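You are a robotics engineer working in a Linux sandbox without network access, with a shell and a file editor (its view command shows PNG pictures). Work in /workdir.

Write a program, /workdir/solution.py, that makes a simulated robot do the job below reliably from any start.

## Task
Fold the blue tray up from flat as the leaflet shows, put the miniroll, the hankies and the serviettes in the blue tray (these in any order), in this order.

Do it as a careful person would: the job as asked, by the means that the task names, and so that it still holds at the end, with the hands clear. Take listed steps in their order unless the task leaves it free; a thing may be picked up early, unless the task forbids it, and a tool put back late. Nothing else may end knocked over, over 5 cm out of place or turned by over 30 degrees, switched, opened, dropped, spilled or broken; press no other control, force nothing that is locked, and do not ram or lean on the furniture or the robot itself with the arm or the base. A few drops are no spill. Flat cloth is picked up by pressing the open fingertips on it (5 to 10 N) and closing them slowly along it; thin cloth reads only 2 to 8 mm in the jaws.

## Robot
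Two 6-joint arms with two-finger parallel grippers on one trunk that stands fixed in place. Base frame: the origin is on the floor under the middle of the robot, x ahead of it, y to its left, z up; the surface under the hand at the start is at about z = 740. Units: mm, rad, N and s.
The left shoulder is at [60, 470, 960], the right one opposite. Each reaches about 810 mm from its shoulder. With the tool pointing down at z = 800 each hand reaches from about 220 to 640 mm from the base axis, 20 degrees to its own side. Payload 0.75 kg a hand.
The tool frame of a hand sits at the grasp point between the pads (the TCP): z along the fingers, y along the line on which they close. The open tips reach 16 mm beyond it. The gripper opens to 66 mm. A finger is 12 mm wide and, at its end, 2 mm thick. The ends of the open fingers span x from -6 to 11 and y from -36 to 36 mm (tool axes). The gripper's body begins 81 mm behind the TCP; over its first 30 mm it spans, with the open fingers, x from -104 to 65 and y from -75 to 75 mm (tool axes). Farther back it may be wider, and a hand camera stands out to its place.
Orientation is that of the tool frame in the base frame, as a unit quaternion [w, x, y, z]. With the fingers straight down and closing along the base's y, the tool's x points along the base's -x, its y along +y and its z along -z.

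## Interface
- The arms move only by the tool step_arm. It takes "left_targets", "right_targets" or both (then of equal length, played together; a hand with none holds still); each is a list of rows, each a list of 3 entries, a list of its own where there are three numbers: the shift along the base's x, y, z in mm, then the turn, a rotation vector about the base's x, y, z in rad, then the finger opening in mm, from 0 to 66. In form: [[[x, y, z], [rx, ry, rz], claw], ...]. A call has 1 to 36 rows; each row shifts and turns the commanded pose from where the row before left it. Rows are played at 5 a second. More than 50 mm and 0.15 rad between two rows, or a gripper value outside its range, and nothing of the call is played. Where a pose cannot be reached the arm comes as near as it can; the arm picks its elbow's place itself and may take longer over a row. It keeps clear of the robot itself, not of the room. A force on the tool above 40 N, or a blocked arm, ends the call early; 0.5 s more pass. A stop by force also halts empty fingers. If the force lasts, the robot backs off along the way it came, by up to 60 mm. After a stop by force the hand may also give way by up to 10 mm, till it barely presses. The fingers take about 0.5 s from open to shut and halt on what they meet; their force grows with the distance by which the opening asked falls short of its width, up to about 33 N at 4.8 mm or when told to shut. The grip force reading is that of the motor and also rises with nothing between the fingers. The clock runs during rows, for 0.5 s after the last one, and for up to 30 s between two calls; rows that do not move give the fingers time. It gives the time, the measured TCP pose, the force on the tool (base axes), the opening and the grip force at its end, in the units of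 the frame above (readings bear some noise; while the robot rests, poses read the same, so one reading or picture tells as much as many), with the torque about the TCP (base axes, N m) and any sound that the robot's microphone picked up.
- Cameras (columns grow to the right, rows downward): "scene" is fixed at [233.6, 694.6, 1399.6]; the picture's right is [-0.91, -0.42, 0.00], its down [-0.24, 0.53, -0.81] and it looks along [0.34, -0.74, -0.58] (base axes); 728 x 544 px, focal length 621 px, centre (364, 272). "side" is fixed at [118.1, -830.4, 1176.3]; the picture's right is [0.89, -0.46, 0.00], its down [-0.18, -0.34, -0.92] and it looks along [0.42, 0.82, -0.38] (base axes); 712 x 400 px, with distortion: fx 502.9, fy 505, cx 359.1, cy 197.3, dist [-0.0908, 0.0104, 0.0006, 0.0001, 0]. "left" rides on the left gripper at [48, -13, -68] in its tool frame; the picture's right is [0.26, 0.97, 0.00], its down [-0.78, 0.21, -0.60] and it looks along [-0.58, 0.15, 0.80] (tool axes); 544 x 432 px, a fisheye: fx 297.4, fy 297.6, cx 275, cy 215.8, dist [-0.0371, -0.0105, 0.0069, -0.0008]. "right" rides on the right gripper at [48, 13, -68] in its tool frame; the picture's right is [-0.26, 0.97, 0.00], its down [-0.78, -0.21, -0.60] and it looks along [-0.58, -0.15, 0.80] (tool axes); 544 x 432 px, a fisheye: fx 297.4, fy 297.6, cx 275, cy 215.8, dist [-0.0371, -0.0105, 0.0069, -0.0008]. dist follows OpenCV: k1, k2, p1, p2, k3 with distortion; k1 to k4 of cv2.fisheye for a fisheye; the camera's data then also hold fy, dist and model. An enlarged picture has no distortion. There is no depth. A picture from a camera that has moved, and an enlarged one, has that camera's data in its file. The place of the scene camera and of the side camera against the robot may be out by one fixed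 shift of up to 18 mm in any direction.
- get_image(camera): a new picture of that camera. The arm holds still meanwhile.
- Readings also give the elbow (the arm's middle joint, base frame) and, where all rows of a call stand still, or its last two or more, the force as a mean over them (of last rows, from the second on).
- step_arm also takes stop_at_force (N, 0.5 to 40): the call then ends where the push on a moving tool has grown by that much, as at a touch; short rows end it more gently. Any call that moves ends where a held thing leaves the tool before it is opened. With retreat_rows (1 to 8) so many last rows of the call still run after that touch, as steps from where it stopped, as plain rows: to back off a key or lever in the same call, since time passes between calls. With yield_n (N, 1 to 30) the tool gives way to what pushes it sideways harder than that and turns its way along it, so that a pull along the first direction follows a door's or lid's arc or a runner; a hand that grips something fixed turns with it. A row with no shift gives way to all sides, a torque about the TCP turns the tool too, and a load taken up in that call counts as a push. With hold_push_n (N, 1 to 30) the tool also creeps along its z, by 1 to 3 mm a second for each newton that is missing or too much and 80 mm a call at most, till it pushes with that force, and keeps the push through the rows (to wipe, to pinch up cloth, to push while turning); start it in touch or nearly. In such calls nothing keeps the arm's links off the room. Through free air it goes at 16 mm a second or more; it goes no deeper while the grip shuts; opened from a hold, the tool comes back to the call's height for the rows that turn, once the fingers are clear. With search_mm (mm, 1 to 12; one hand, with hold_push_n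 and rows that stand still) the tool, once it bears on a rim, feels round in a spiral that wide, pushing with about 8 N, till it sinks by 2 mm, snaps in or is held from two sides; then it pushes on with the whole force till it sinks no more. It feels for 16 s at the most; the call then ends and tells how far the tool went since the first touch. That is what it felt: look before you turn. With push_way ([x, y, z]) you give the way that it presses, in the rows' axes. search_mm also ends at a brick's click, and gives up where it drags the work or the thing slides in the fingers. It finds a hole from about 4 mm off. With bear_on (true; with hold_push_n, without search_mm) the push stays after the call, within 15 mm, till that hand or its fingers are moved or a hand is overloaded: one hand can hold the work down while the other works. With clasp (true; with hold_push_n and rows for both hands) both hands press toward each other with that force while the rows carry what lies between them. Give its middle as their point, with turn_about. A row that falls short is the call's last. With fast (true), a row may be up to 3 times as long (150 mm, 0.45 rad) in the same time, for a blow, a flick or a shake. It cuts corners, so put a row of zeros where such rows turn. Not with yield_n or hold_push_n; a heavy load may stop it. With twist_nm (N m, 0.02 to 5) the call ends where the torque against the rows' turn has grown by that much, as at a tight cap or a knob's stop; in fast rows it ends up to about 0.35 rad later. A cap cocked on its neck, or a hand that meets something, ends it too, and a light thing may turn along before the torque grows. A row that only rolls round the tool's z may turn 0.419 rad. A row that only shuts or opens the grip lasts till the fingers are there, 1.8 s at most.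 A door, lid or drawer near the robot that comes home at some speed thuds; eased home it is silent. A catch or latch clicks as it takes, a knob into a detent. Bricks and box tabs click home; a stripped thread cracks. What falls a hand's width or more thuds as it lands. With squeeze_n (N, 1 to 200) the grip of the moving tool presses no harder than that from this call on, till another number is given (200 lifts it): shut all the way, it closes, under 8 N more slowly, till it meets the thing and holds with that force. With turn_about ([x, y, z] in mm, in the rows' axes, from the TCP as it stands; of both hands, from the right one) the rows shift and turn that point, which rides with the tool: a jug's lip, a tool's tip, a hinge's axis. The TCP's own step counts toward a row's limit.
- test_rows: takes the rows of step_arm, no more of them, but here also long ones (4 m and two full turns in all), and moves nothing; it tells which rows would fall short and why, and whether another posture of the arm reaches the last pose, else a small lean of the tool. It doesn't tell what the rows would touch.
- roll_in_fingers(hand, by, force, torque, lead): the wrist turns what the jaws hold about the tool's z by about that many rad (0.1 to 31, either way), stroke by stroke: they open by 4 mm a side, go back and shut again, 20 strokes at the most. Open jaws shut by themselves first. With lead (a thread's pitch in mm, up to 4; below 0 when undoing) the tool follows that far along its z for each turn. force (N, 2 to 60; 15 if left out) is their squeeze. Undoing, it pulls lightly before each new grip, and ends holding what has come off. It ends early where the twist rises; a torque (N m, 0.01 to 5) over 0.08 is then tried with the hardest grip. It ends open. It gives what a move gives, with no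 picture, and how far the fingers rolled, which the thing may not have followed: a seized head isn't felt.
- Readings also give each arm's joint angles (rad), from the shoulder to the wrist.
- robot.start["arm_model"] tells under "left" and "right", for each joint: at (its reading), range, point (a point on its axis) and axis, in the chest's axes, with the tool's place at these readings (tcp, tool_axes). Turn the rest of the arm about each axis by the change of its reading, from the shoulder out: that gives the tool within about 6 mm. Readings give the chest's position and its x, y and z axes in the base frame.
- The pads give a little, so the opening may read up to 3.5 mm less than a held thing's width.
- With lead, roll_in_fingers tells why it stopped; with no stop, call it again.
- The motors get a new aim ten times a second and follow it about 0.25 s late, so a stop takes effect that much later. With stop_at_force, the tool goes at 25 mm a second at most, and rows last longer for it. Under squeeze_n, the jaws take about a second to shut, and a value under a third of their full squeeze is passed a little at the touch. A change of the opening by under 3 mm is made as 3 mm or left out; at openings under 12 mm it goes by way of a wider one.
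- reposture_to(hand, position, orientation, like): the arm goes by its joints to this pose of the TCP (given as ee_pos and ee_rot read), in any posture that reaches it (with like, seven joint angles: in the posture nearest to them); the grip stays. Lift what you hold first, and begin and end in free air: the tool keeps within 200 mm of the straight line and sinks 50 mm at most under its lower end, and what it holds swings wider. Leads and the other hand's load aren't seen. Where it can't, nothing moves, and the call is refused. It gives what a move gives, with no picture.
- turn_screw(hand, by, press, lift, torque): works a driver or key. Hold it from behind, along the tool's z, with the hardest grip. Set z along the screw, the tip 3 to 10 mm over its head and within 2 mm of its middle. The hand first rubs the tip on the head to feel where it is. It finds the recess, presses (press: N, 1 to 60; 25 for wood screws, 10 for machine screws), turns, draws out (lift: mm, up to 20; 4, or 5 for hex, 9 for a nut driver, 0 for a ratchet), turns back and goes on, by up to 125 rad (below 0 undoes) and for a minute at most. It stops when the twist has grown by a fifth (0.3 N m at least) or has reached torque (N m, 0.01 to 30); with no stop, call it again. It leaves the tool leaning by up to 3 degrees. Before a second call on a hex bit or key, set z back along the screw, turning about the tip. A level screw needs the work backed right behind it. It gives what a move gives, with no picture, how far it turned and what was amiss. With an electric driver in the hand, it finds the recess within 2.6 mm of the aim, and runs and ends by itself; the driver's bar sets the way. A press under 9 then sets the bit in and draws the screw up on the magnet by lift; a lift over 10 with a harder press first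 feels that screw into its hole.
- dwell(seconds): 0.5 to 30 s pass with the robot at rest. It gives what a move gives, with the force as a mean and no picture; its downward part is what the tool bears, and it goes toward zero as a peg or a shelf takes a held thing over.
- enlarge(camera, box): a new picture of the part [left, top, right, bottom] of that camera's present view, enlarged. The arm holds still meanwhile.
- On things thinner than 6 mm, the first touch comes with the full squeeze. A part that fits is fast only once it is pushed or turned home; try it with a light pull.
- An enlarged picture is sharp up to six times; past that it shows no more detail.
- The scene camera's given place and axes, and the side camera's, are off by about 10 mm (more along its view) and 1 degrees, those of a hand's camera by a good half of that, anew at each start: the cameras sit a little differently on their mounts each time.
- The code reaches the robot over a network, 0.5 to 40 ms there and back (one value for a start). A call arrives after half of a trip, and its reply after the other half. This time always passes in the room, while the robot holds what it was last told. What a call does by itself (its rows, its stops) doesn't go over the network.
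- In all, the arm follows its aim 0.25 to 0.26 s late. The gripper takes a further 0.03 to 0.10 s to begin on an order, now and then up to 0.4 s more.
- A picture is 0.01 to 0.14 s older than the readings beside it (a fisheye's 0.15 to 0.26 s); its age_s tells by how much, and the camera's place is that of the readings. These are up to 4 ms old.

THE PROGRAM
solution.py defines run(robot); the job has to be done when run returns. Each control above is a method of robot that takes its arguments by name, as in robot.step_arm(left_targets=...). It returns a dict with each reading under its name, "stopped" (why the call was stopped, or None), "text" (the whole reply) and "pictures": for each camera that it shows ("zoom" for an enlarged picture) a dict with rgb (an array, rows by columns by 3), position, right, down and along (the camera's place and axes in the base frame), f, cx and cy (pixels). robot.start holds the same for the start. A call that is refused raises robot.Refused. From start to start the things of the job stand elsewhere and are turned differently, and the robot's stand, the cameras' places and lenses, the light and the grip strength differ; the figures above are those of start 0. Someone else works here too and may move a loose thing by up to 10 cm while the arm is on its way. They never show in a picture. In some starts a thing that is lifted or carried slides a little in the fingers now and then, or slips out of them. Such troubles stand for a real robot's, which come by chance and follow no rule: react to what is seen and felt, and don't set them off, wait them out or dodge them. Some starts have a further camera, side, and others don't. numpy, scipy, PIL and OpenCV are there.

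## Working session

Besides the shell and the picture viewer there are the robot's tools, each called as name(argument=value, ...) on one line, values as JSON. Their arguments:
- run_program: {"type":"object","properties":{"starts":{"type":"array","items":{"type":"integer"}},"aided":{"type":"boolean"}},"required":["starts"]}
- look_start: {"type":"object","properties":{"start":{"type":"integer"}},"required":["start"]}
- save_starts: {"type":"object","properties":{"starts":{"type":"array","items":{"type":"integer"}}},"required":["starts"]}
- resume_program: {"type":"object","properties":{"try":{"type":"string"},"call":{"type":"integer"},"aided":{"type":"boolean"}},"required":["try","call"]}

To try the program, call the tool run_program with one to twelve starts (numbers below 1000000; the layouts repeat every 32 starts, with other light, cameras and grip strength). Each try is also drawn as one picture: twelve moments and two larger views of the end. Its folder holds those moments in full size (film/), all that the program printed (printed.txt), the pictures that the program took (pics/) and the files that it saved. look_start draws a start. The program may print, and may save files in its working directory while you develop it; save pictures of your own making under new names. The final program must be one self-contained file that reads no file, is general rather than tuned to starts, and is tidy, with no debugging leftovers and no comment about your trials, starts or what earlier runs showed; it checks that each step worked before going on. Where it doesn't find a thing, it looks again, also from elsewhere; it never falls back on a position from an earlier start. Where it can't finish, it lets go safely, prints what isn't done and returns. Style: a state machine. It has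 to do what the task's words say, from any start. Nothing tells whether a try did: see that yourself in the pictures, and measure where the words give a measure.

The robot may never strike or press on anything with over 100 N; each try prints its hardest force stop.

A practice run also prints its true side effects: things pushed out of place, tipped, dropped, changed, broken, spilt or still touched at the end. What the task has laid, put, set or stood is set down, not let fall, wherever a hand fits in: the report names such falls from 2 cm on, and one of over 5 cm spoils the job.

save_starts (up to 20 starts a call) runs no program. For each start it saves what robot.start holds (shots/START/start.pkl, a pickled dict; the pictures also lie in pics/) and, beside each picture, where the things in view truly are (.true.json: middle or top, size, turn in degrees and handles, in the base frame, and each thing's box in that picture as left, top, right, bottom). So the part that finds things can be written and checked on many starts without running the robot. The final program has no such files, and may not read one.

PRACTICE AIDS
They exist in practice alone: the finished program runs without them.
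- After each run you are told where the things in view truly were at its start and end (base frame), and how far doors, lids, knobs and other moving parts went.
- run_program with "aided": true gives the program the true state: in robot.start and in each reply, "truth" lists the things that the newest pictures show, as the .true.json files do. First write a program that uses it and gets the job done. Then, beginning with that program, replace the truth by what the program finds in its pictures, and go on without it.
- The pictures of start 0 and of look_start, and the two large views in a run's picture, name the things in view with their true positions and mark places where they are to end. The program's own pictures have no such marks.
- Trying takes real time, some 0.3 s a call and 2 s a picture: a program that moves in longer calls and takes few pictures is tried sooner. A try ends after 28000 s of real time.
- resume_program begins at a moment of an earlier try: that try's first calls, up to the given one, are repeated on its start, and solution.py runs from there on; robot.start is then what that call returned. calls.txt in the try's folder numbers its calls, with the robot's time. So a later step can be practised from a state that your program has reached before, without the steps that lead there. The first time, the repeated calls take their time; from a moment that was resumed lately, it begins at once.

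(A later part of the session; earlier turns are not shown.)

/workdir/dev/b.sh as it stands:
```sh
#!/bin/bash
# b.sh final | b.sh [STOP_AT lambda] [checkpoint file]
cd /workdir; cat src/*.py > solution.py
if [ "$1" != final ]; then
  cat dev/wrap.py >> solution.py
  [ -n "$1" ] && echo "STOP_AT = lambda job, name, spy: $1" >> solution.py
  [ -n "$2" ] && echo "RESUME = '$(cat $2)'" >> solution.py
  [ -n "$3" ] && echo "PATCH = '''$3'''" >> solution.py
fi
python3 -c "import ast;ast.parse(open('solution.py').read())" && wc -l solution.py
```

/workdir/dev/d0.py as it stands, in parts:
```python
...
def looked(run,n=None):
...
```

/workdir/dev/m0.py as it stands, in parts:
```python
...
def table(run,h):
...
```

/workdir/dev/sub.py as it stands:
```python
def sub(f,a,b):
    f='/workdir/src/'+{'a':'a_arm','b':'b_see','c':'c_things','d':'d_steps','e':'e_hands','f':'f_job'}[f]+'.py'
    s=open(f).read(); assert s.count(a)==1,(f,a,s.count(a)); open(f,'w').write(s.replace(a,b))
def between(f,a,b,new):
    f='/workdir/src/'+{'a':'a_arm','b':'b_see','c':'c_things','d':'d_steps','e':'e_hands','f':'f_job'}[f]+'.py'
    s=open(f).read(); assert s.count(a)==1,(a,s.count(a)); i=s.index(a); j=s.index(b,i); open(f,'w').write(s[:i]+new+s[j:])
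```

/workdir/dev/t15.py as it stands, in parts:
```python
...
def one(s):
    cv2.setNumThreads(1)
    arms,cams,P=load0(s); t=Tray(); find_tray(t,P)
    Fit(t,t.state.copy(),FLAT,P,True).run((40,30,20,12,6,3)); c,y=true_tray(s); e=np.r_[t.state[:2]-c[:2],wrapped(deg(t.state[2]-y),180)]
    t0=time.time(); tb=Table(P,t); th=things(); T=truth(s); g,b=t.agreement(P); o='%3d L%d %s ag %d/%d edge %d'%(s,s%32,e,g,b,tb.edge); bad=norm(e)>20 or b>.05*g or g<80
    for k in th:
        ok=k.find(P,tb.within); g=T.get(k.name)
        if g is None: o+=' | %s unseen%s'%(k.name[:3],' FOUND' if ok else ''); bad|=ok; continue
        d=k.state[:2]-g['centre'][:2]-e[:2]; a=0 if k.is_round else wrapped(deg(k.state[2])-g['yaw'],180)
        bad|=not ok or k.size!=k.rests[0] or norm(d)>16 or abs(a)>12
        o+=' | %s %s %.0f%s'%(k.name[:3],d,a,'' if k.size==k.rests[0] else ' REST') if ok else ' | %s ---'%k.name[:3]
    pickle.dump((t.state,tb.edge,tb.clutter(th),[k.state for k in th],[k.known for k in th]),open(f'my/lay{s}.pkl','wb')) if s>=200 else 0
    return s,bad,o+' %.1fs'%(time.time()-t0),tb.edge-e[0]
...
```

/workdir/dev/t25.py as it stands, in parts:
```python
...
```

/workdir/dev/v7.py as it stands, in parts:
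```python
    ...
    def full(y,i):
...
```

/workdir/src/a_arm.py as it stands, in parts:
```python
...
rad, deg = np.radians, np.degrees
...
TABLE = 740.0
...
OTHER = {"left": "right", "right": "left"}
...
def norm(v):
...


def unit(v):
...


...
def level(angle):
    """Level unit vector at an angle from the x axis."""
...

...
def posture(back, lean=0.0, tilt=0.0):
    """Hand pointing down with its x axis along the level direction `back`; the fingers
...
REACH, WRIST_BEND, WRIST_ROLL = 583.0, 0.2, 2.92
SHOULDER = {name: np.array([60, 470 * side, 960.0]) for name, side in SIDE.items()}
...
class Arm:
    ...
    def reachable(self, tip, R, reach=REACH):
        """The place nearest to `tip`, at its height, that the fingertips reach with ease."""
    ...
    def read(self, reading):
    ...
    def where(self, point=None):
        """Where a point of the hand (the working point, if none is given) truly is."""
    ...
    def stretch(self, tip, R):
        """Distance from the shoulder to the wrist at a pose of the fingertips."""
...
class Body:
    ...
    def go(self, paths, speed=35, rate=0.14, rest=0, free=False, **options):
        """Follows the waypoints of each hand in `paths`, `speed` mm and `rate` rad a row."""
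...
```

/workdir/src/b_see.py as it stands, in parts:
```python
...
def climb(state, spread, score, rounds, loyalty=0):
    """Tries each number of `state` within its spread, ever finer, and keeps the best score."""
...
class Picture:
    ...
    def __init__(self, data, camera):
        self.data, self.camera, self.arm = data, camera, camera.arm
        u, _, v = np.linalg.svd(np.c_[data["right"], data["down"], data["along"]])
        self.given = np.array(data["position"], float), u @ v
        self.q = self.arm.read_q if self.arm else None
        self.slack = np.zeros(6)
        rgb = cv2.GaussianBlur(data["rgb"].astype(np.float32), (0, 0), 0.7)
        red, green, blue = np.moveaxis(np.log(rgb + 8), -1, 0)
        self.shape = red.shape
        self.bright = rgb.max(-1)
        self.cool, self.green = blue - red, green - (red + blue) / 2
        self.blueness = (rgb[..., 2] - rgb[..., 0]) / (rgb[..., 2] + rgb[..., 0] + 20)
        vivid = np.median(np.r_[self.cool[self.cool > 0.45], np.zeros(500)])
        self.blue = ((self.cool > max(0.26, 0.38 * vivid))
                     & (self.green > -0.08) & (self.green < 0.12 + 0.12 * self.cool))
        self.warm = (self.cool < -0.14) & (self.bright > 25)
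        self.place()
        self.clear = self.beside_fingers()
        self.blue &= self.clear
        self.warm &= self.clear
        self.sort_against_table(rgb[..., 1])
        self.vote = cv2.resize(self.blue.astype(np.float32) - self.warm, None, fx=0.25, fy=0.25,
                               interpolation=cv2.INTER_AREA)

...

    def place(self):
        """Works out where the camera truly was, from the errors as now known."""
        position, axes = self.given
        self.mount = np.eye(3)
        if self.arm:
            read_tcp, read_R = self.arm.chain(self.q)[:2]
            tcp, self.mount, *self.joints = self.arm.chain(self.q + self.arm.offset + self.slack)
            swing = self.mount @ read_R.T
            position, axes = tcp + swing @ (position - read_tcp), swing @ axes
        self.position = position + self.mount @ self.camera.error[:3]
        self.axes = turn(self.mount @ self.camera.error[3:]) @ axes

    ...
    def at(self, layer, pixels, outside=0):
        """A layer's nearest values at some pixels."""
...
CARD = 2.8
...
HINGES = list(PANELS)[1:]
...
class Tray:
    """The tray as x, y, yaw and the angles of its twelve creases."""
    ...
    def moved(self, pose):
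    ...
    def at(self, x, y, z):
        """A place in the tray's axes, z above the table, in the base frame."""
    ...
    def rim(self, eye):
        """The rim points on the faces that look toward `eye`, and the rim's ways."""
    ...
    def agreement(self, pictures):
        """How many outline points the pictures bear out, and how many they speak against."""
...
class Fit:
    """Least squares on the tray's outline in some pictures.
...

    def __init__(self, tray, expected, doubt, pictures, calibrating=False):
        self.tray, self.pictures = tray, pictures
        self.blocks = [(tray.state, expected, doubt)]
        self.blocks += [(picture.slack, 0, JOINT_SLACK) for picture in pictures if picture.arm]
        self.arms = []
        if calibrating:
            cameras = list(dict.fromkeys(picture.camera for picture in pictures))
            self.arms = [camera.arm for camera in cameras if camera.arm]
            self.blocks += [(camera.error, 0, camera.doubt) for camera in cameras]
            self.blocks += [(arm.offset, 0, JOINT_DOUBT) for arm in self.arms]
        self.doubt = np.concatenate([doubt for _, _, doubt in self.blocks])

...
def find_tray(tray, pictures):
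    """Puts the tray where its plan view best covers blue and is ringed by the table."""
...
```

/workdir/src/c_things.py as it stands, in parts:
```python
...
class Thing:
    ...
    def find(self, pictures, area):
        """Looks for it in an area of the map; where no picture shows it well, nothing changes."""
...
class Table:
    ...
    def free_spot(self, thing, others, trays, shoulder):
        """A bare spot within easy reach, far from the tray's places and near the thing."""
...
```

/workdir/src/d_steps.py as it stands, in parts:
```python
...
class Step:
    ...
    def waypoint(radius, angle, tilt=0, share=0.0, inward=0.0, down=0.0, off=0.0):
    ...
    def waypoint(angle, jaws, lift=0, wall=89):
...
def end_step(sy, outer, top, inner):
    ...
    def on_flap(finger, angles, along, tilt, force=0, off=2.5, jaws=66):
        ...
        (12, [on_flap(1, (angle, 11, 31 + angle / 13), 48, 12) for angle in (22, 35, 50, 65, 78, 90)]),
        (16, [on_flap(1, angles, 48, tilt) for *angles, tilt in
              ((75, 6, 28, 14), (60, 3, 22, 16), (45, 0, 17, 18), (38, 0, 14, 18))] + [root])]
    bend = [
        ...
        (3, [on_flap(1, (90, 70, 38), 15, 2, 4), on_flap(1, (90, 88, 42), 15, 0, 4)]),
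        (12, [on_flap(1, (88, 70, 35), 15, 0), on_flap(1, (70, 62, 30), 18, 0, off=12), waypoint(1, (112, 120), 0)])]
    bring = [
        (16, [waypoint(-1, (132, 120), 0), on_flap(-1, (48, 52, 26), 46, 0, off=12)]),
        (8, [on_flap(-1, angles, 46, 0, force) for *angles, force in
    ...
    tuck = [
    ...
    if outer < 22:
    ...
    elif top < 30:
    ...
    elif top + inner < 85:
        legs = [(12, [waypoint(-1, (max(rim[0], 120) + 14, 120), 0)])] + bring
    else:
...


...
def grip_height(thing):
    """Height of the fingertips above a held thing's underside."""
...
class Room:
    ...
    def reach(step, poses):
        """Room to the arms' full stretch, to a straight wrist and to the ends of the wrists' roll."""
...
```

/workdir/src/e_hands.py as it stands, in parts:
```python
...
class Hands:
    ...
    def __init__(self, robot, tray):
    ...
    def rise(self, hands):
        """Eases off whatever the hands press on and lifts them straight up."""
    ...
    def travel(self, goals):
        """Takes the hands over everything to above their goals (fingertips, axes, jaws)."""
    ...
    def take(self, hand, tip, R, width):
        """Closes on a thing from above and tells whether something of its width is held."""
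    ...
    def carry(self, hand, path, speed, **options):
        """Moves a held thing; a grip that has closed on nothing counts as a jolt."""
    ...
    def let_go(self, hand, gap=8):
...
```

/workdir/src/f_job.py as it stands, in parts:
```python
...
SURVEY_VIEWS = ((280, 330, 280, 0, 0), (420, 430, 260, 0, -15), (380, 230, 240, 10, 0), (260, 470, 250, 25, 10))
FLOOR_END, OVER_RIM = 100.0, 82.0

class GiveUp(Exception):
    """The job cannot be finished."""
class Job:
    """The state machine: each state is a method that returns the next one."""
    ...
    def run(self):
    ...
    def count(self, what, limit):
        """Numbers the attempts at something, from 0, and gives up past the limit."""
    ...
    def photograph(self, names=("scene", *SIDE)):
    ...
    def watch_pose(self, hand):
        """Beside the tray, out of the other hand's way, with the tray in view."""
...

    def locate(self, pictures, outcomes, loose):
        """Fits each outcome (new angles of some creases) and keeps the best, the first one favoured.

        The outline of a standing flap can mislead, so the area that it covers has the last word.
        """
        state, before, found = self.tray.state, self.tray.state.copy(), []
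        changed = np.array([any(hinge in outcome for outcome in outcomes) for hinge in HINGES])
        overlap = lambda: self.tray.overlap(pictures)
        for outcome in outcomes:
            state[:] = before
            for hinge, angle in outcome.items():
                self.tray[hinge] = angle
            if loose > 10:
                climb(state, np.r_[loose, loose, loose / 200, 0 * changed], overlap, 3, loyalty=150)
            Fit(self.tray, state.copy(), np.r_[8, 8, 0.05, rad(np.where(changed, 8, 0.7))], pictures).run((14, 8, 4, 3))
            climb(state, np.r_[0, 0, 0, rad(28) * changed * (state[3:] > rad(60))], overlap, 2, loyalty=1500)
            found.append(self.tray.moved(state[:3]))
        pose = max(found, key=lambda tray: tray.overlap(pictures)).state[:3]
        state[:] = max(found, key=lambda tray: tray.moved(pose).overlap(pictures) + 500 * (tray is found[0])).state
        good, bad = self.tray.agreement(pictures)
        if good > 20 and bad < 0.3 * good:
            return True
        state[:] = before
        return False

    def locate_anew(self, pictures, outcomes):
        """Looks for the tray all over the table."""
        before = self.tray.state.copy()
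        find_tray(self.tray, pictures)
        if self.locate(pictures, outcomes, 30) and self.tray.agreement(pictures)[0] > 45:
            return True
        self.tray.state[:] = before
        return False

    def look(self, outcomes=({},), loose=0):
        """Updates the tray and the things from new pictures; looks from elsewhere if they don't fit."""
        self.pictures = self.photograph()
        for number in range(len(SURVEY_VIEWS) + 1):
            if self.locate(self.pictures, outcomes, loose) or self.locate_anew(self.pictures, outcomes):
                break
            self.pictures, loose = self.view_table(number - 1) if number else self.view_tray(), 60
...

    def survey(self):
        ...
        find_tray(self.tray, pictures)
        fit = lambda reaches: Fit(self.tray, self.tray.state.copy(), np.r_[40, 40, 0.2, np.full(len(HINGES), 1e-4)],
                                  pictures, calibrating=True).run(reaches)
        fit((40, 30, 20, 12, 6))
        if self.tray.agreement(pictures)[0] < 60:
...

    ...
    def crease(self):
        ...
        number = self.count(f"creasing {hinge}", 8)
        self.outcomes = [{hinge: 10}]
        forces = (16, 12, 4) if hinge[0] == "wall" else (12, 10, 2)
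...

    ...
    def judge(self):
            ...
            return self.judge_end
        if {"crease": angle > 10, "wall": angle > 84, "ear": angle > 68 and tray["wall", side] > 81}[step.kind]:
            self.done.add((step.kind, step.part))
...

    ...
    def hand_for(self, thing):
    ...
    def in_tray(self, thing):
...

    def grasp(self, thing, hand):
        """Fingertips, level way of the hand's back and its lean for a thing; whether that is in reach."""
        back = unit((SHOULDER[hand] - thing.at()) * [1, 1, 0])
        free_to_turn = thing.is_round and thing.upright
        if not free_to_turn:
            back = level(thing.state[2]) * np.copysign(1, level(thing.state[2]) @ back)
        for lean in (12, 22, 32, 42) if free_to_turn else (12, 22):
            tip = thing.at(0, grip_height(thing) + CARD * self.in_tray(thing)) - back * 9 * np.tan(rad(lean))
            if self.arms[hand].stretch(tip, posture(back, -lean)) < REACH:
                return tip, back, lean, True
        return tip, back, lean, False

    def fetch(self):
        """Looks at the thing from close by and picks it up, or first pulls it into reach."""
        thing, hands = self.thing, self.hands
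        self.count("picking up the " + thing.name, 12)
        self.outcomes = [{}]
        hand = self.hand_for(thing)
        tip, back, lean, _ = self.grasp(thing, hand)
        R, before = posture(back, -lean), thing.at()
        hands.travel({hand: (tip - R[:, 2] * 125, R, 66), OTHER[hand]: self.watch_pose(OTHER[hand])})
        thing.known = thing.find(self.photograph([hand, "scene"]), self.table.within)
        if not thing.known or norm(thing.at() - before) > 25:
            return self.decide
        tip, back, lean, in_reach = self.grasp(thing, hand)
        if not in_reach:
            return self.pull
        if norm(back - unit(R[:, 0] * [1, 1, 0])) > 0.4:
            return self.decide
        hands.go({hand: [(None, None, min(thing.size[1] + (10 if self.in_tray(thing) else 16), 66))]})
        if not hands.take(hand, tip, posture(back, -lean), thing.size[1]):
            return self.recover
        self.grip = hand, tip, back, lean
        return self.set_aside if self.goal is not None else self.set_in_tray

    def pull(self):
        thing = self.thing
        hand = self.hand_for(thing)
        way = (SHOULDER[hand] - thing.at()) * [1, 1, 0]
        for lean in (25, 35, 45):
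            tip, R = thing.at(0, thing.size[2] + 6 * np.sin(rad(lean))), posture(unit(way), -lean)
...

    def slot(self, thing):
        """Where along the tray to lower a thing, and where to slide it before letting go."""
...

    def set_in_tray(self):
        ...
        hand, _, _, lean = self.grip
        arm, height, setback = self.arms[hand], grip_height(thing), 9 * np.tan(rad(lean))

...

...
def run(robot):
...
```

View /workdir/my/a.png

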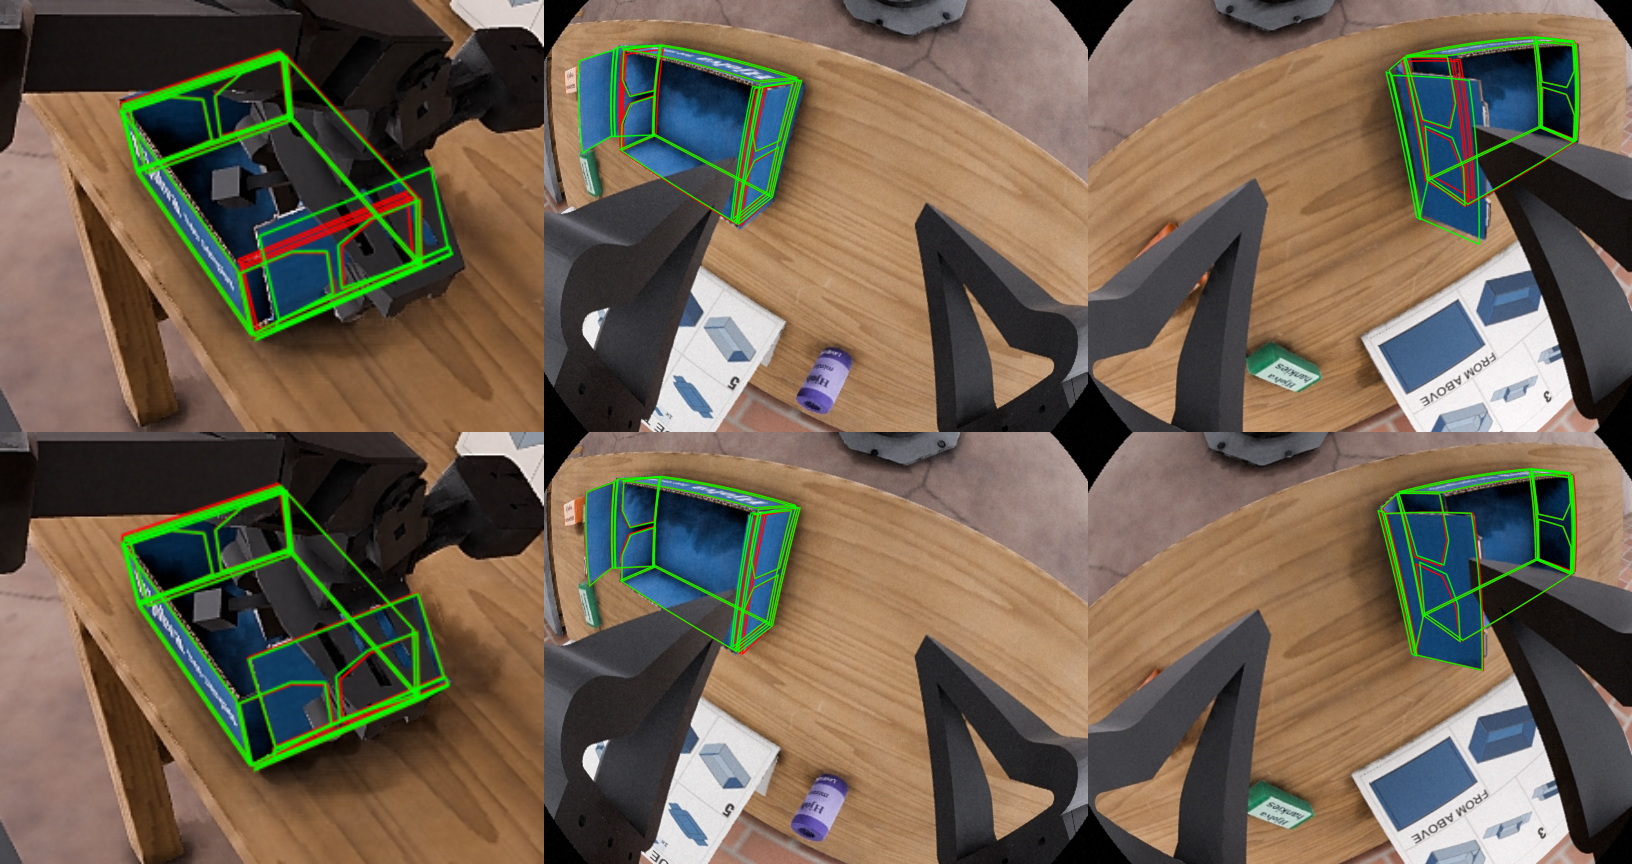

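```bash
cd /workdir; cat > /tmp/e.py <<'EOF'
exec(open('dev/sub.py').read())
between('f','    def locate(self','    def look(self','''    def locate(self, pictures, outcomes, loose):
        """Fits each outcome (new angles of some creases) and keeps the best, the first one favoured.

        The outline of a standing flap can mislead, so the area that it covers has the last word.
        """
        state, before, found = self.tray.state, self.tray.state.copy(), []
        changed = np.array([any(hinge in outcome for outcome in outcomes) for hinge in HINGES])
        overlap = lambda: self.tray.overlap(pictures)
        fit = lambda doubt: Fit(self.tray, np.r_[8, 8, 0.05, rad(doubt)], pictures).run((14, 8, 4, 3))
        for outcome in outcomes:
            state[:] = before
            for hinge, angle in outcome.items():
                self.tray[hinge] = angle
            if loose > 10:
                climb(state, np.r_[loose, loose, loose / 200, 0 * changed], overlap, 3, loyalty=150)
            fit(np.where(changed, 8, 0.7))
            climb(state, np.r_[0, 0, 0, rad(28) * changed * (state[3:] > rad(60))], overlap, 2, loyalty=1500)
            found.append(self.tray.moved(state[:3]))
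        if len(found) > 1:
            pose = max(found, key=lambda tray: tray.overlap(pictures)).state[:3]
            found = [tray.moved(pose) for tray in found]
            state[:] = max(found, key=lambda tray: tray.overlap(pictures) + 500 * (tray is found[0])).state
            fit(np.full(len(HINGES), 0.3))
        good, bad = self.tray.agreement(pictures)
        if good > 20 and bad < 0.3 * good:
            return True
        state[:] = before
        return False

    def locate_anew(self, pictures, outcomes):
        """Looks for the tray all over the table."""
        before = self.tray.state.copy()
        find_tray(self.tray, pictures)
        if self.locate(pictures, outcomes, 30):
            good, bad = self.tray.agreement(pictures)
            if good > 45 and bad < 0.15 * good:
                return True
        self.tray.state[:] = before
        return False

''')
sub('f','''        fit = lambda reaches: Fit(self.tray, self.tray.state.copy(), np.r_[40, 40, 0.2, np.full(len(HINGES), 1e-4)],
                                  pictures, calibrating=True).run(reaches)
''','''        flat = np.r_[40, 40, 0.2, np.full(len(HINGES), 1e-4)]
        fit = lambda reaches: Fit(self.tray, flat, pictures, calibrating=True).run(reaches)
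''')
sub('b','''    def __init__(self, tray, expected, doubt, pictures, calibrating=False):
        self.tray, self.pictures = tray, pictures
        self.blocks = [(tray.state, expected, doubt)]
''','''    def __init__(self, tray, doubt, pictures, calibrating=False):
        self.tray, self.pictures = tray, pictures
        for picture in pictures:
            picture.slack[:] = 0
            picture.place()
        self.blocks = [(tray.state, tray.state.copy(), doubt)]
''')
# crease threshold
sub('f','self.outcomes = [{hinge: 10}]','self.outcomes = [{hinge: 8}]')
sub('f','"crease": angle > 10','"crease": angle > 8.5')
# end flap
sub('d','waypoint(1, (112, 120), 0)])]','waypoint(1, (112, 128), 0)])]')
sub('d','(16, [waypoint(-1, (132, 120), 0), on_flap(-1, (48, 52, 26), 46, 0, off=12)]),','(16, [waypoint(-1, (152, 128), 0), waypoint(-1, (152, 102), 0), on_flap(-1, (48, 52, 26), 46, 0, off=12)]),')
sub('d','legs = [(12, [waypoint(-1, (max(rim[0], 120) + 14, 120), 0)])] + bring','legs = [(12, [waypoint(-1, (152, 128), 0)])] + bring')
# far things
between('f','    def grasp(self','    def slot(self','''    def grasp(self, thing, hand):
        """Fingertips, level way of the hand's back and its lean for a thing; whether that is in reach."""
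        back = unit((SHOULDER[hand] - thing.at()) * [1, 1, 0])
        free_to_turn = thing.is_round and thing.upright
        if not free_to_turn:
            back = level(thing.state[2]) * np.copysign(1, level(thing.state[2]) @ back)
        for lean in range(12, 63 if free_to_turn else 23, 10):
            tip = thing.at(0, grip_height(thing) + CARD * self.in_tray(thing)) - back * 12 * np.sin(rad(lean))
            excess = self.arms[hand].stretch(tip, posture(back, -lean)) - REACH
            if excess < 0:
                break
        return tip, back, lean, excess < (18 if free_to_turn else 0)

    def fetch(self):
        """Looks at the thing from close by and picks it up, or first pulls it into reach."""
        thing, hands = self.thing, self.hands
        self.count("picking up the " + thing.name, 14)
        self.outcomes = [{}]
        hand = self.hand_for(thing)
        tip, back, lean, _ = self.grasp(thing, hand)
        R, before = posture(back, -min(lean, EASY_LEAN)), thing.at()
        hands.travel({hand: (tip - R[:, 2] * 125, R, 66), OTHER[hand]: self.watch_pose(OTHER[hand])})
        thing.known = thing.find(self.photograph([hand, "scene"]), self.table.within)
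        if not thing.known or norm(thing.at() - before) > 25:
            return self.decide
        tip, back, lean, in_reach = self.grasp(thing, hand)
        if not in_reach:
            return self.pull
        if norm(back - unit(R[:, 0] * [1, 1, 0])) > 0.4:
            return self.decide
        hands.go({hand: [(None, None, min(thing.size[1] + (10 if self.in_tray(thing) else 16), 66))]})
        if not hands.take(hand, tip, posture(back, -lean), thing.size[1]):
            return self.recover
        self.grip = hand, tip, back, lean
        return self.set_aside if self.goal is not None or lean > EASY_LEAN else self.set_in_tray

    def pull(self):
        thing = self.thing
        hand = self.hand_for(thing)
        way = (SHOULDER[hand] - thing.at()) * [1, 1, 0]
        for lean in (25, 35, 45, 55):
            tip, R = thing.at(0, thing.size[2] + 6 * np.sin(rad(lean))), posture(unit(way), -lean)
            if self.arms[hand].stretch(tip, R) < REACH:
                break
        if thing.upright or self.arms[hand].stretch(tip, R) > REACH + 32:
            raise GiveUp(f"no hand reaches the {thing.name}")
        tip, shift = self.arms[hand].reachable(tip, R, REACH + 15), unit(way) * min(norm(way) - REACH + 25, 105)
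        self.hands.travel({hand: (tip, R, 0)})
        self.hands.pull(hand, tip, R, shift)
        thing.state[:2] += shift[:2]
        return self.fetch

    def set_aside(self):
        """Sets the held thing down within easy reach, and where the folding will not get to it."""
        thing, (hand, _, back, lean) = self.thing, self.grip
        if lean > EASY_LEAN:
            spot = np.r_[(SHOULDER[hand] - back * 660)[:2], TABLE]
        else:
            spot = self.table.free_spot(thing, [other for other in self.things if other is not thing],
                                        [self.tray, self.tray.moved(self.goal)], SHOULDER[hand])
        start = self.arms[hand].tip
        goal = start + spot - thing.at()
        self.hands.carry(hand, [(start + Z * 46,), (goal + Z * 46,), (goal + Z * 10,)], 20)
        self.hands.carry(hand, [(goal - Z * 2,)], 3)
        self.hands.let_go(hand, 14)
        thing.state[:2] = spot[:2]
        self.hands.rise([hand])
        self.look()
        return self.decide

''')
sub('f','FLOOR_END, OVER_RIM = 100.0, 82.0','FLOOR_END, OVER_RIM, EASY_LEAN = 100.0, 82.0, 32')
sub('f','grip_height(thing), 9 * np.tan(rad(lean))','grip_height(thing), 12 * np.sin(rad(lean))')
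EOF
python3 /tmp/e.py; grep -ln "Fit(" dev/*.py; sed -i 's/Fit(t,t.state.copy(),/Fit(t,/' dev/t15.py dev/t25.py; export OMP_NUM_THREADS=1; python3 dev/t24.py 053,054,061,062,063,065; python3 - <<'EOF'
import sys; sys.path.insert(0,'dev')
from geo import start
m=start(0)['arm_model']['left']; print([(j['range']) for j in (m['joints'] if 'joints' in m else m)])
EOF
ls runs/065_start95/ck_3* runs/065_start86/ck_2*
```

```text
dev/t1.py
dev/t11.py
dev/t15.py
dev/t16.py
dev/t25.py
dev/t3.py
dev/t5.py
dev/t8.py
dev/t9.py
061/50:333 True outer outer[-1]=90/87 top[-1]=84/48 inner[-1]=96/49
062/65:194 True wall wall[-1]=89/89 ear[-1, -1]=-20/-5 ear[-1, 1]=-20/-5
063/147:079 True crease inner[-1]=14/8
063/147:099 True crease inner[-1]=18/13
063/39:228 True wall wall[1]=84/84 ear[1, -1]=-1/-3 ear[1, 1]=-1/-20
063/63:282 True ear wall[-1]=87/81 ear[-1, 1]=91/43
063/63:298 True ear wall[-1]=87/80 ear[-1, 1]=91/39
065/86:308 True outer outer[-1]=48/91 top[-1]=43/86 inner[-1]=14/94
065/86:324 True outer outer[-1]=48/94 top[-1]=48/86 inner[-1]=18/94
065/86:340 True outer outer[-1]=48/93 top[-1]=51/91 inner[-1]=18/99
('outer', 'outer') 21 mean 5.2 sd 16.1 max 46
('outer', 'top') 21 mean 5.8 sd 16.9 max 43
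('outer', 'inner') 21 mean 7.6 sd 30.6 max 81
('crease', 'wall') 35 mean -0.3 sd 1.5 max 5
('crease', 'inner') 22 mean -2.0 sd 1.4 max 6
('wall', 'wall') 23 mean 0.3 sd 1.4 max 4
('wall', 'ear') 46 mean -0.3 sd 5.7 max 19
('crease', 'ear') 4 mean -1.1 sd 0.7 max 2
('ear', 'wall') 34 mean -0.0 sd 2.3 max 7
('ear', 'ear') 34 mean -4.0 sd 11.7 max 53
runs/065_start86/ck_204.txt
runs/065_start86/ck_216.txt
runs/065_start86/ck_233.txt
runs/065_start86/ck_251.txt
runs/065_start86/ck_282.txt
runs/065_start95/ck_320.txt
runs/065_start95/ck_332.txt
runs/065_start95/ck_353.txt
runs/065_start95/ck_374.txt
runs/065_start95/ck_387.txtTraceback (most recent call last):
  File "<stdin>", line 3, in <module>
TypeError: string indices must be integers, not 'str'
```

```bash
cd /workdir; cat > /tmp/v.py <<'EOF'
exec(open('dev/d0.py').read())
for n in (308,340):
    L=looked('065_start86',n); outcomes=L.a[0]; P=L.pics; ch=[h for h in HINGES if any(h in o for o in outcomes)]; changed=np.array([h in ch for h in HINGES])
    t=Tray(); state=t.state; ov=lambda:t.overlap(P); sh=lambda w:print('  ',w,state[:3]*[1,1,57.3],[round(t[h]) for h in ch],int(ov()),[tuple(map(int,t.agreement([p]))) for p in P])
    print('true',L.true.state[:3]*[1,1,57.3],'before',L.before[:3]*[1,1,57.3])
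    for o in outcomes[1::3]:
        state[:]=L.before
        for h,a in o.items(): t[h]=a
        sh('start'); climb(state,np.r_[60,60,.3,0*changed],ov,3,loyalty=150); sh('climb')
        Fit(t,np.r_[8,8,.05,rad(np.where(changed,8,.7))],P).run((14,8,4,3)); sh('fit')
        climb(state, np.r_[0, 0, 0, rad(28) * changed * (state[3:] > rad(60))], ov, 2, loyalty=1500); sh('hinge')
EOF
python3 /tmp/v.py; python3 - <<'EOF'
import sys; sys.path.insert(0,'dev')
from geo import start
m=start(0)['arm_model']['left']; print(str(m)[:900])
EOF
```

```text
true [412.0  21.0  -1.0] before [407.0   7.6  -0.0]
   start [407.0   7.6  -0.0] [49, 50, 17] 62720 [(42, 4), (24, 21), (8, 29)]
   climb [412.5  17.6  -1.6] [49, 50, 17] 70443 [(21, 1), (49, 11), (46, 1)]
   fit [409.3  20.6  -1.3] [49, 43, 14] 69404 [(39, 0), (84, 0), (52, 0)]
   hinge [409.3  20.6  -1.3] [49, 43, 14] 69404 [(39, 0), (84, 0), (52, 0)]
   start [407.0   7.6  -0.0] [90, 86, 94] 59486 [(42, 12), (8, 56), (11, 21)]
   climb [411.5  13.1  -1.6] [90, 86, 94] 63004 [(31, 9), (27, 51), (12, 27)]
   fit [408.9  14.0  -0.8] [95, 86, 94] 60593 [(46, 7), (63, 23), (48, 2)]
   hinge [408.9  14.0  -0.8] [95, 86, 94] 60593 [(46, 7), (63, 23), (48, 2)]
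true [414.0  28.0  -1.0] before [409.1  24.1  -1.0]
   start [409.1  24.1  -1.0] [49, 50, 17] 66082 [(59, 1), (47, 3), (43, 0)]
   climb [414.6  26.5  -2.6] [49, 50, 17] 68625 [(24, 14), (71, 11), (53, 0)]
   fit [410.7  27.5  -0.9] [49, 46, 22] 68371 [(54, 0), (54, 0), (53, 0)]
   hinge [410.7  27.5  -0.9] [49, 46, 22] 68371 [(54, 0), (54, 0), (53, 0)]
   start [409.1  24.1  -1.0] [90, 86, 94] 59558 [(58, 2), (25, 28), (32, 22)]
   climb [413.6  21.6  -1.0] [90, 86, 94] 62347 [(30, 7), (14, 37), (30, 23)]
   fit [410.4  21.4  -0.5] [91, 88, 100] 59965 [(51, 4), (29, 27), (50, 36)]
   hinge [410.4  21.4  -0.5] [91, 86, 100] 60146 [(52, 4), (29, 25), (49, 36)]
{'at': [0.90583, 0.2789, 0.0, 1.31598, -0.00105, 1.56294, 0.90111], 'range': [[-3.05433, 3.05433], [-1.81514, 1.22173], [0.0, 0.0], [0.03491, 3.10669], [-3.05433, 3.05433], [-1.8326, 2.19911], [-3.05433, 3.05433]], 'point': [[60.0, 470.0, -48.0], [60.0, 470.0, 0.0], [60.0, 470.0, 0.0], [146.3, 360.0, 272.0], [269.7, 202.6, 267.2], [331.3, 124.0, 264.8], [330.4, 125.4, 160.1]], 'axis': [[0.0, 0.0, -1.0], [0.7869, 0.6171, 0.0], [0.0, 0.0, 0.0], [0.7869, 0.6171, 0.0], [-0.6169, 0.7867, 0.024], [0.7869, 0.617, 0.0011], [0.009, -0.0133, 0.9999]], 'slides': [False, False, False, False, False, False, False], 'tcp': [329.6, 126.6, 65.1], 'tool_axes': [[-1.0, 0.0038, 0.0083], [0.0039, 0.9999, 0.0133], [-0.0082, 0.0133, -0.9999]]}
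```

```bash
cd /workdir; cat > /tmp/v.py <<'EOF'
exec(open('dev/d0.py').read())
L=looked('065_start86',308); job=Job.__new__(Job); job.tray=Tray(); job.tray.state[:]=L.before; print(L.a,L.k)
o0=Tray.overlap
def ov(s,p):
    r=o0(s,p)
    if s is not job.tray: print(s.state[:3],deg(s.state[-6:]),int(r))
    return r
Tray.overlap=ov
print(job.locate(L.pics,L.a[0],60),deg(job.tray.state[3:]))
EOF
python3 /tmp/v.py
```

```text
([{('outer', -1): 55, ('top', -1): 55, ('inner', -1): 55}, {('outer', -1): 49, ('top', -1): 50, ('inner', -1): 17}, {('outer', -1): 43, ('top', -1): 0, ('inner', -1): 17}, {('outer', -1): 0, ('top', -1): 0, ('inner', -1): 10}, {('outer', -1): 90, ('top', -1): 86, ('inner', -1): 94}],) {'loose': 60}
[409.4  20.5  -0.0] [ 50.0  62.1  61.6  87.9  85.8  94.0] 57692
[409.3  20.7  -0.0] [ 48.7  43.1  13.9  87.9  85.8  94.0] 58984
[409.3  21.1  -0.0] [ 48.8  16.9  42.1  87.9  85.8  94.0] 59080
[409.7  26.9  -0.0] [ 18.0   2.8  12.3  88.3  85.8  94.0] 33830
[409.0  15.1  -0.0] [ 90.8  86.4  94.0  86.5  85.7  94.0] 60494
[409.0  15.1  -0.0] [ 50.0  62.1  61.6  87.9  85.8  94.0] 57345
[409.0  15.1  -0.0] [ 48.7  43.1  13.9  87.9  85.8  94.0] 58725
[409.0  15.1  -0.0] [ 48.8  16.9  42.1  87.9  85.8  94.0] 58459
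[409.0  15.1  -0.0] [ 18.0   2.8  12.3  88.3  85.8  94.0] 32657
[409.0  15.1  -0.0] [ 90.8  86.4  94.0  86.5  85.7  94.0] 60494
True [ 87.5  89.9  89.0  87.0  90.0  89.0  90.8  86.4  94.0  86.3  85.7  94.0]
```

```bash
cd /workdir; cat > /tmp/e.py <<'EOF'
exec(open('dev/sub.py').read())
between('f','''        fit = lambda doubt: Fit(''','''        good, bad = self.tray.agreement(pictures)
        if good > 20''','''        for outcome in outcomes:
            state[:] = before
            for hinge, angle in outcome.items():
                self.tray[hinge] = angle
            for picture in pictures:
                picture.place(np.zeros(6))
            if loose > 10:
                climb(state, np.r_[loose, loose, loose / 200, 0 * changed], overlap, 3, loyalty=150)
            Fit(self.tray, np.r_[8, 8, 0.05, rad(np.where(changed, 8, 0.7))], pictures).run((14, 8, 4, 3))
            climb(state, np.r_[0, 0, 0, rad(28) * changed * (state[3:] > rad(60))], overlap, 2, loyalty=1500)
            found.append((overlap(), self.tray.moved(state[:3]), [picture.slack for picture in pictures]))
        _, best, slacks = max(found, key=lambda entry: entry[0])
        for picture, slack in zip(pictures, slacks):
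            picture.place(slack)
        trays = [tray.moved(best.state[:3]) for _, tray, _ in found]
        state[:] = max(trays, key=lambda tray: tray.overlap(pictures) + 500 * (tray is trays[0])).state
''')
sub('b','''        for picture in pictures:
            picture.slack[:] = 0
            picture.place()
        self.blocks''','''        self.blocks''')
sub('b','''    def place(self):
        """Works out where the camera truly was, from the errors as now known."""
        position, axes = self.given
        self.mount = np.eye(3)
''','''    def place(self, slack):
        """Works out where the camera truly was, from the errors as now known and its arm's slack."""
        position, axes = self.given
        self.slack, self.mount = slack, np.eye(3)
''')
sub('b','''        self.slack = np.zeros(6)
        rgb''','''        rgb''')
sub('b','''        self.place()
        self.clear''','''        self.place(np.zeros(6))
        self.clear''')
sub('b','''                    picture.place()''','''                    picture.place(picture.slack)''')
EOF
python3 /tmp/e.py; grep -n "place(" src/*.py;  export OMP_NUM_THREADS=1; python3 dev/t24.py 053,054,061,062,063,065
```

```text
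src/b_see.py:54:        self.place(np.zeros(6))
src/b_see.py:89:    def place(self, slack):
src/b_see.py:368:                    picture.place(picture.slack)
src/f_job.py:95:                picture.place(np.zeros(6))
src/f_job.py:103:            picture.place(slack)
061/50:278 True outer outer[1]=90/87 top[1]=83/66 inner[1]=96/31
061/50:333 True outer outer[-1]=90/87 top[-1]=84/48 inner[-1]=96/49
062/115:368 True wall wall[1]=85/112 ear[1, -1]=-7/-8 ear[1, 1]=-7/-10
062/65:194 True wall wall[-1]=89/89 ear[-1, -1]=-20/-5 ear[-1, 1]=-20/-5
063/147:079 True crease inner[-1]=14/8
063/147:099 True crease inner[-1]=18/13
063/39:228 True wall wall[1]=84/84 ear[1, -1]=-1/-4 ear[1, 1]=-1/-20
063/63:282 True ear wall[-1]=87/81 ear[-1, 1]=91/43
063/63:298 True ear wall[-1]=87/80 ear[-1, 1]=91/39
065/86:308 True outer outer[-1]=48/49 top[-1]=43/16 inner[-1]=14/43
('outer', 'outer') 21 mean -1.2 sd 2.2 max 5
('outer', 'top') 21 mean -2.6 sd 11.2 max 36
('outer', 'inner') 21 mean -5.0 sd 18.1 max 65
('crease', 'wall') 35 mean -0.3 sd 1.5 max 5
('crease', 'inner') 22 mean -2.0 sd 1.4 max 6
('wall', 'wall') 23 mean 1.4 sd 5.7 max 27
('wall', 'ear') 46 mean -0.5 sd 5.7 max 19
('crease', 'ear') 4 mean -1.1 sd 0.7 max 2
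('ear', 'wall') 34 mean -0.0 sd 2.3 max 7
('ear', 'ear') 34 mean -4.0 sd 11.7 max 53
```

```bash
cd /workdir; cat > /tmp/e.py <<'EOF'
exec(open('dev/sub.py').read())
sub('f','''            climb(state, np.r_[0, 0, 0, rad(28)''','''            state[3:] = np.minimum(state[3:], rad(95))
            climb(state, np.r_[0, 0, 0, rad(28)''')
EOF
python3 /tmp/e.py; export OMP_NUM_THREADS=1; python3 dev/t24.py 053,054,061,062,063,065 | head -14;  dev/b.sh "job.tries['picking up the miniroll']>6" runs/065_start95/ck_387.txt
```

```text
061/50:278 True outer outer[1]=90/87 top[1]=83/66 inner[1]=96/31
061/50:333 True outer outer[-1]=90/87 top[-1]=84/48 inner[-1]=96/49
062/65:194 True wall wall[-1]=89/89 ear[-1, -1]=-20/-5 ear[-1, 1]=-20/-5
063/147:079 True crease inner[-1]=14/8
063/147:099 True crease inner[-1]=18/13
063/39:228 True wall wall[1]=84/84 ear[1, -1]=-1/-4 ear[1, 1]=-1/-20
063/63:282 True ear wall[-1]=87/81 ear[-1, 1]=91/43
063/63:298 True ear wall[-1]=87/80 ear[-1, 1]=91/39
065/86:308 True outer outer[-1]=48/49 top[-1]=43/16 inner[-1]=14/43
('outer', 'outer') 21 mean -1.2 sd 2.1 max 5
('outer', 'top') 21 mean -2.6 sd 11.2 max 36
('outer', 'inner') 21 mean -5.3 sd 18.0 max 65
('crease', 'wall') 35 mean -0.3 sd 1.5 max 5
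('crease', 'inner') 22 mean -2.0 sd 1.4 max 6
1928 solution.py
```

resume_program(try="065_start95", call=387, aided=true)

```text
start 95: the program ran to its end; ended at 670 s after 82 calls; force stops 0; side effects: none; picture: runs/068_start95/film.png
truly, at the start (base frame, mm): blue tray middle [490.0, 21.0, 741.0], turned -78.0 degrees; miniroll middle [719.0, 302.0, 789.0], turned 105.0 degrees; blue tray inside top [493.0, 22.0, 743.0], turned -78.0 degrees; hankies middle [673.0, -419.0, 753.0], turned 170.0 degrees; serviettes middle [474.0, -327.0, 758.0], turned -146.0 degrees; blue tray left front ear middle [366.0, 132.0, 741.0], turned to 0.0 degrees (shut 90.0, open 0.0); blue tray front wall middle [394.0, 0.0, 741.0], turned to 0.0 degrees (shut 90.0, open 0.0); blue tray right front ear middle [424.0, -131.0, 741.0], turned to 0.0 degrees (shut 90.0, open 0.0); blue tray left outer wall middle [459.0, 158.0, 741.0], turned to 0.0 degrees (shut 90.0, open 0.0); blue tray right inner wall middle [535.0, -183.0, 741.0], turned to 0.0 degrees (shut 90.0, open 0.0); blue tray left wall top middle [452.0, 192.0, 741.0], turned to 0.0 degrees (shut 90.0, open 0.0); blue tray right wall top middle [527.0, -150.0, 741.0], turned to 0.0 degrees (shut 90.0, open 0.0); blue tray right outer wall middle [520.0, -116.0, 741.0], turned to 0.0 degrees (shut 90.0, open 0.0); blue tray left inner wall middle [445.0, 225.0, 741.0], turned to 0.0 degrees (shut 90.0, open 0.0); blue tray left back ear middle [555.0, 174.0, 741.0], turned to 0.0 degrees (shut 90.0, open 0.0); blue tray back wall middle [585.0, 42.0, 741.0], turned to 0.0 degrees (shut 90.0, open 0.0)
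truly, at the end (base frame, mm): blue tray middle [410.0, -29.0, 741.0], turned -94.0 degrees; miniroll middle [413.0, 41.0, 792.0], turned 51.0 degrees; blue tray inside top [414.0, -29.0, 743.0], turned -94.0 degrees; hankies middle [410.0, -26.0, 756.0], turned 176.0 degrees; serviettes middle [407.0, -98.0, 761.0], turned -179.0 degrees; blue tray right wall top middle [402.0, -134.0, 805.0], turned to 84.5 degrees (shut 90.0, open 0.0); blue tray left wall top middle [417.0, 76.0, 805.0], turned to 84.5 degrees (shut 90.0, open 0.0); blue tray right front ear middle [366.0, -131.0, 772.0], turned to 89.6 degrees (shut 90.0, open 0.0); blue tray left front ear middle [380.0, 79.0, 772.0], turned to 89.6 degrees (shut 90.0, open 0.0); blue tray right outer wall middle [402.0, -137.0, 773.0], turned to 89.6 degrees (shut 90.0, open 0.0); blue tray left outer wall middle [417.0, 80.0, 773.0], turned to 89.6 degrees (shut 90.0, open 0.0); blue tray right inner wall middle [403.0, -130.0, 774.0], turned to 94.8 degrees (shut 90.0, open 0.0); blue tray left inner wall middle [417.0, 72.0, 774.0], turned to 94.8 degrees (shut 90.0, open 0.0); blue tray right back ear middle [439.0, -136.0, 772.0], turned to 89.6 degrees (shut 90.0, open 0.0); blue tray left back ear middle [454.0, 74.0, 772.0], turned to 89.6 degrees (shut 90.0, open 0.0); blue tray front wall middle [343.0, -24.0, 773.0], turned to 89.4 degrees (shut 90.0, open 0.0)
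truly, parts that move: blue tray left front ear turns from 90 (shut) to 0 (open) degrees: 0 at the start, -27.9 to 157.8 on the way, 89.6 at the end; blue tray front wall turns from 90 (shut) to 0 (open) degrees: 0 at the start, 0 to 147 on the way, 89.4 at the end; blue tray right front ear turns from 90 (shut) to 0 (open) degrees: 0 at the start, -27.9 to 153.4 on the way, 89.6 at the end; blue tray left outer wall turns from 90 (shut) to 0 (open) degrees: 0 at the start, -0.1 to 90.6 on the way, 89.6 at the end; blue tray right inner wall turns from 90 (shut) to 0 (open) degrees: 0 at the start, 0 to 110.9 on the way, 94.8 at the end; blue tray left wall top turns from 90 (shut) to 0 (open) degrees: 0 at the start, -0.6 to 97.8 on the way, 84.5 at the end; blue tray right wall top turns from 90 (shut) to 0 (open) degrees: 0 at the start, -0.6 to 99.8 on the way, 84.5 at the end; blue tray right outer wall turns from 90 (shut) to 0 (open) degrees: 0 at the start, -0.1 to 90.5 on the way, 89.6 at the end
The tray is folded; the miniroll, the hankies and the serviettes are in it.
t 670.1 calls 469 pics 16 {'sliding the tray': 4, 'picking up the miniroll': 3}
```

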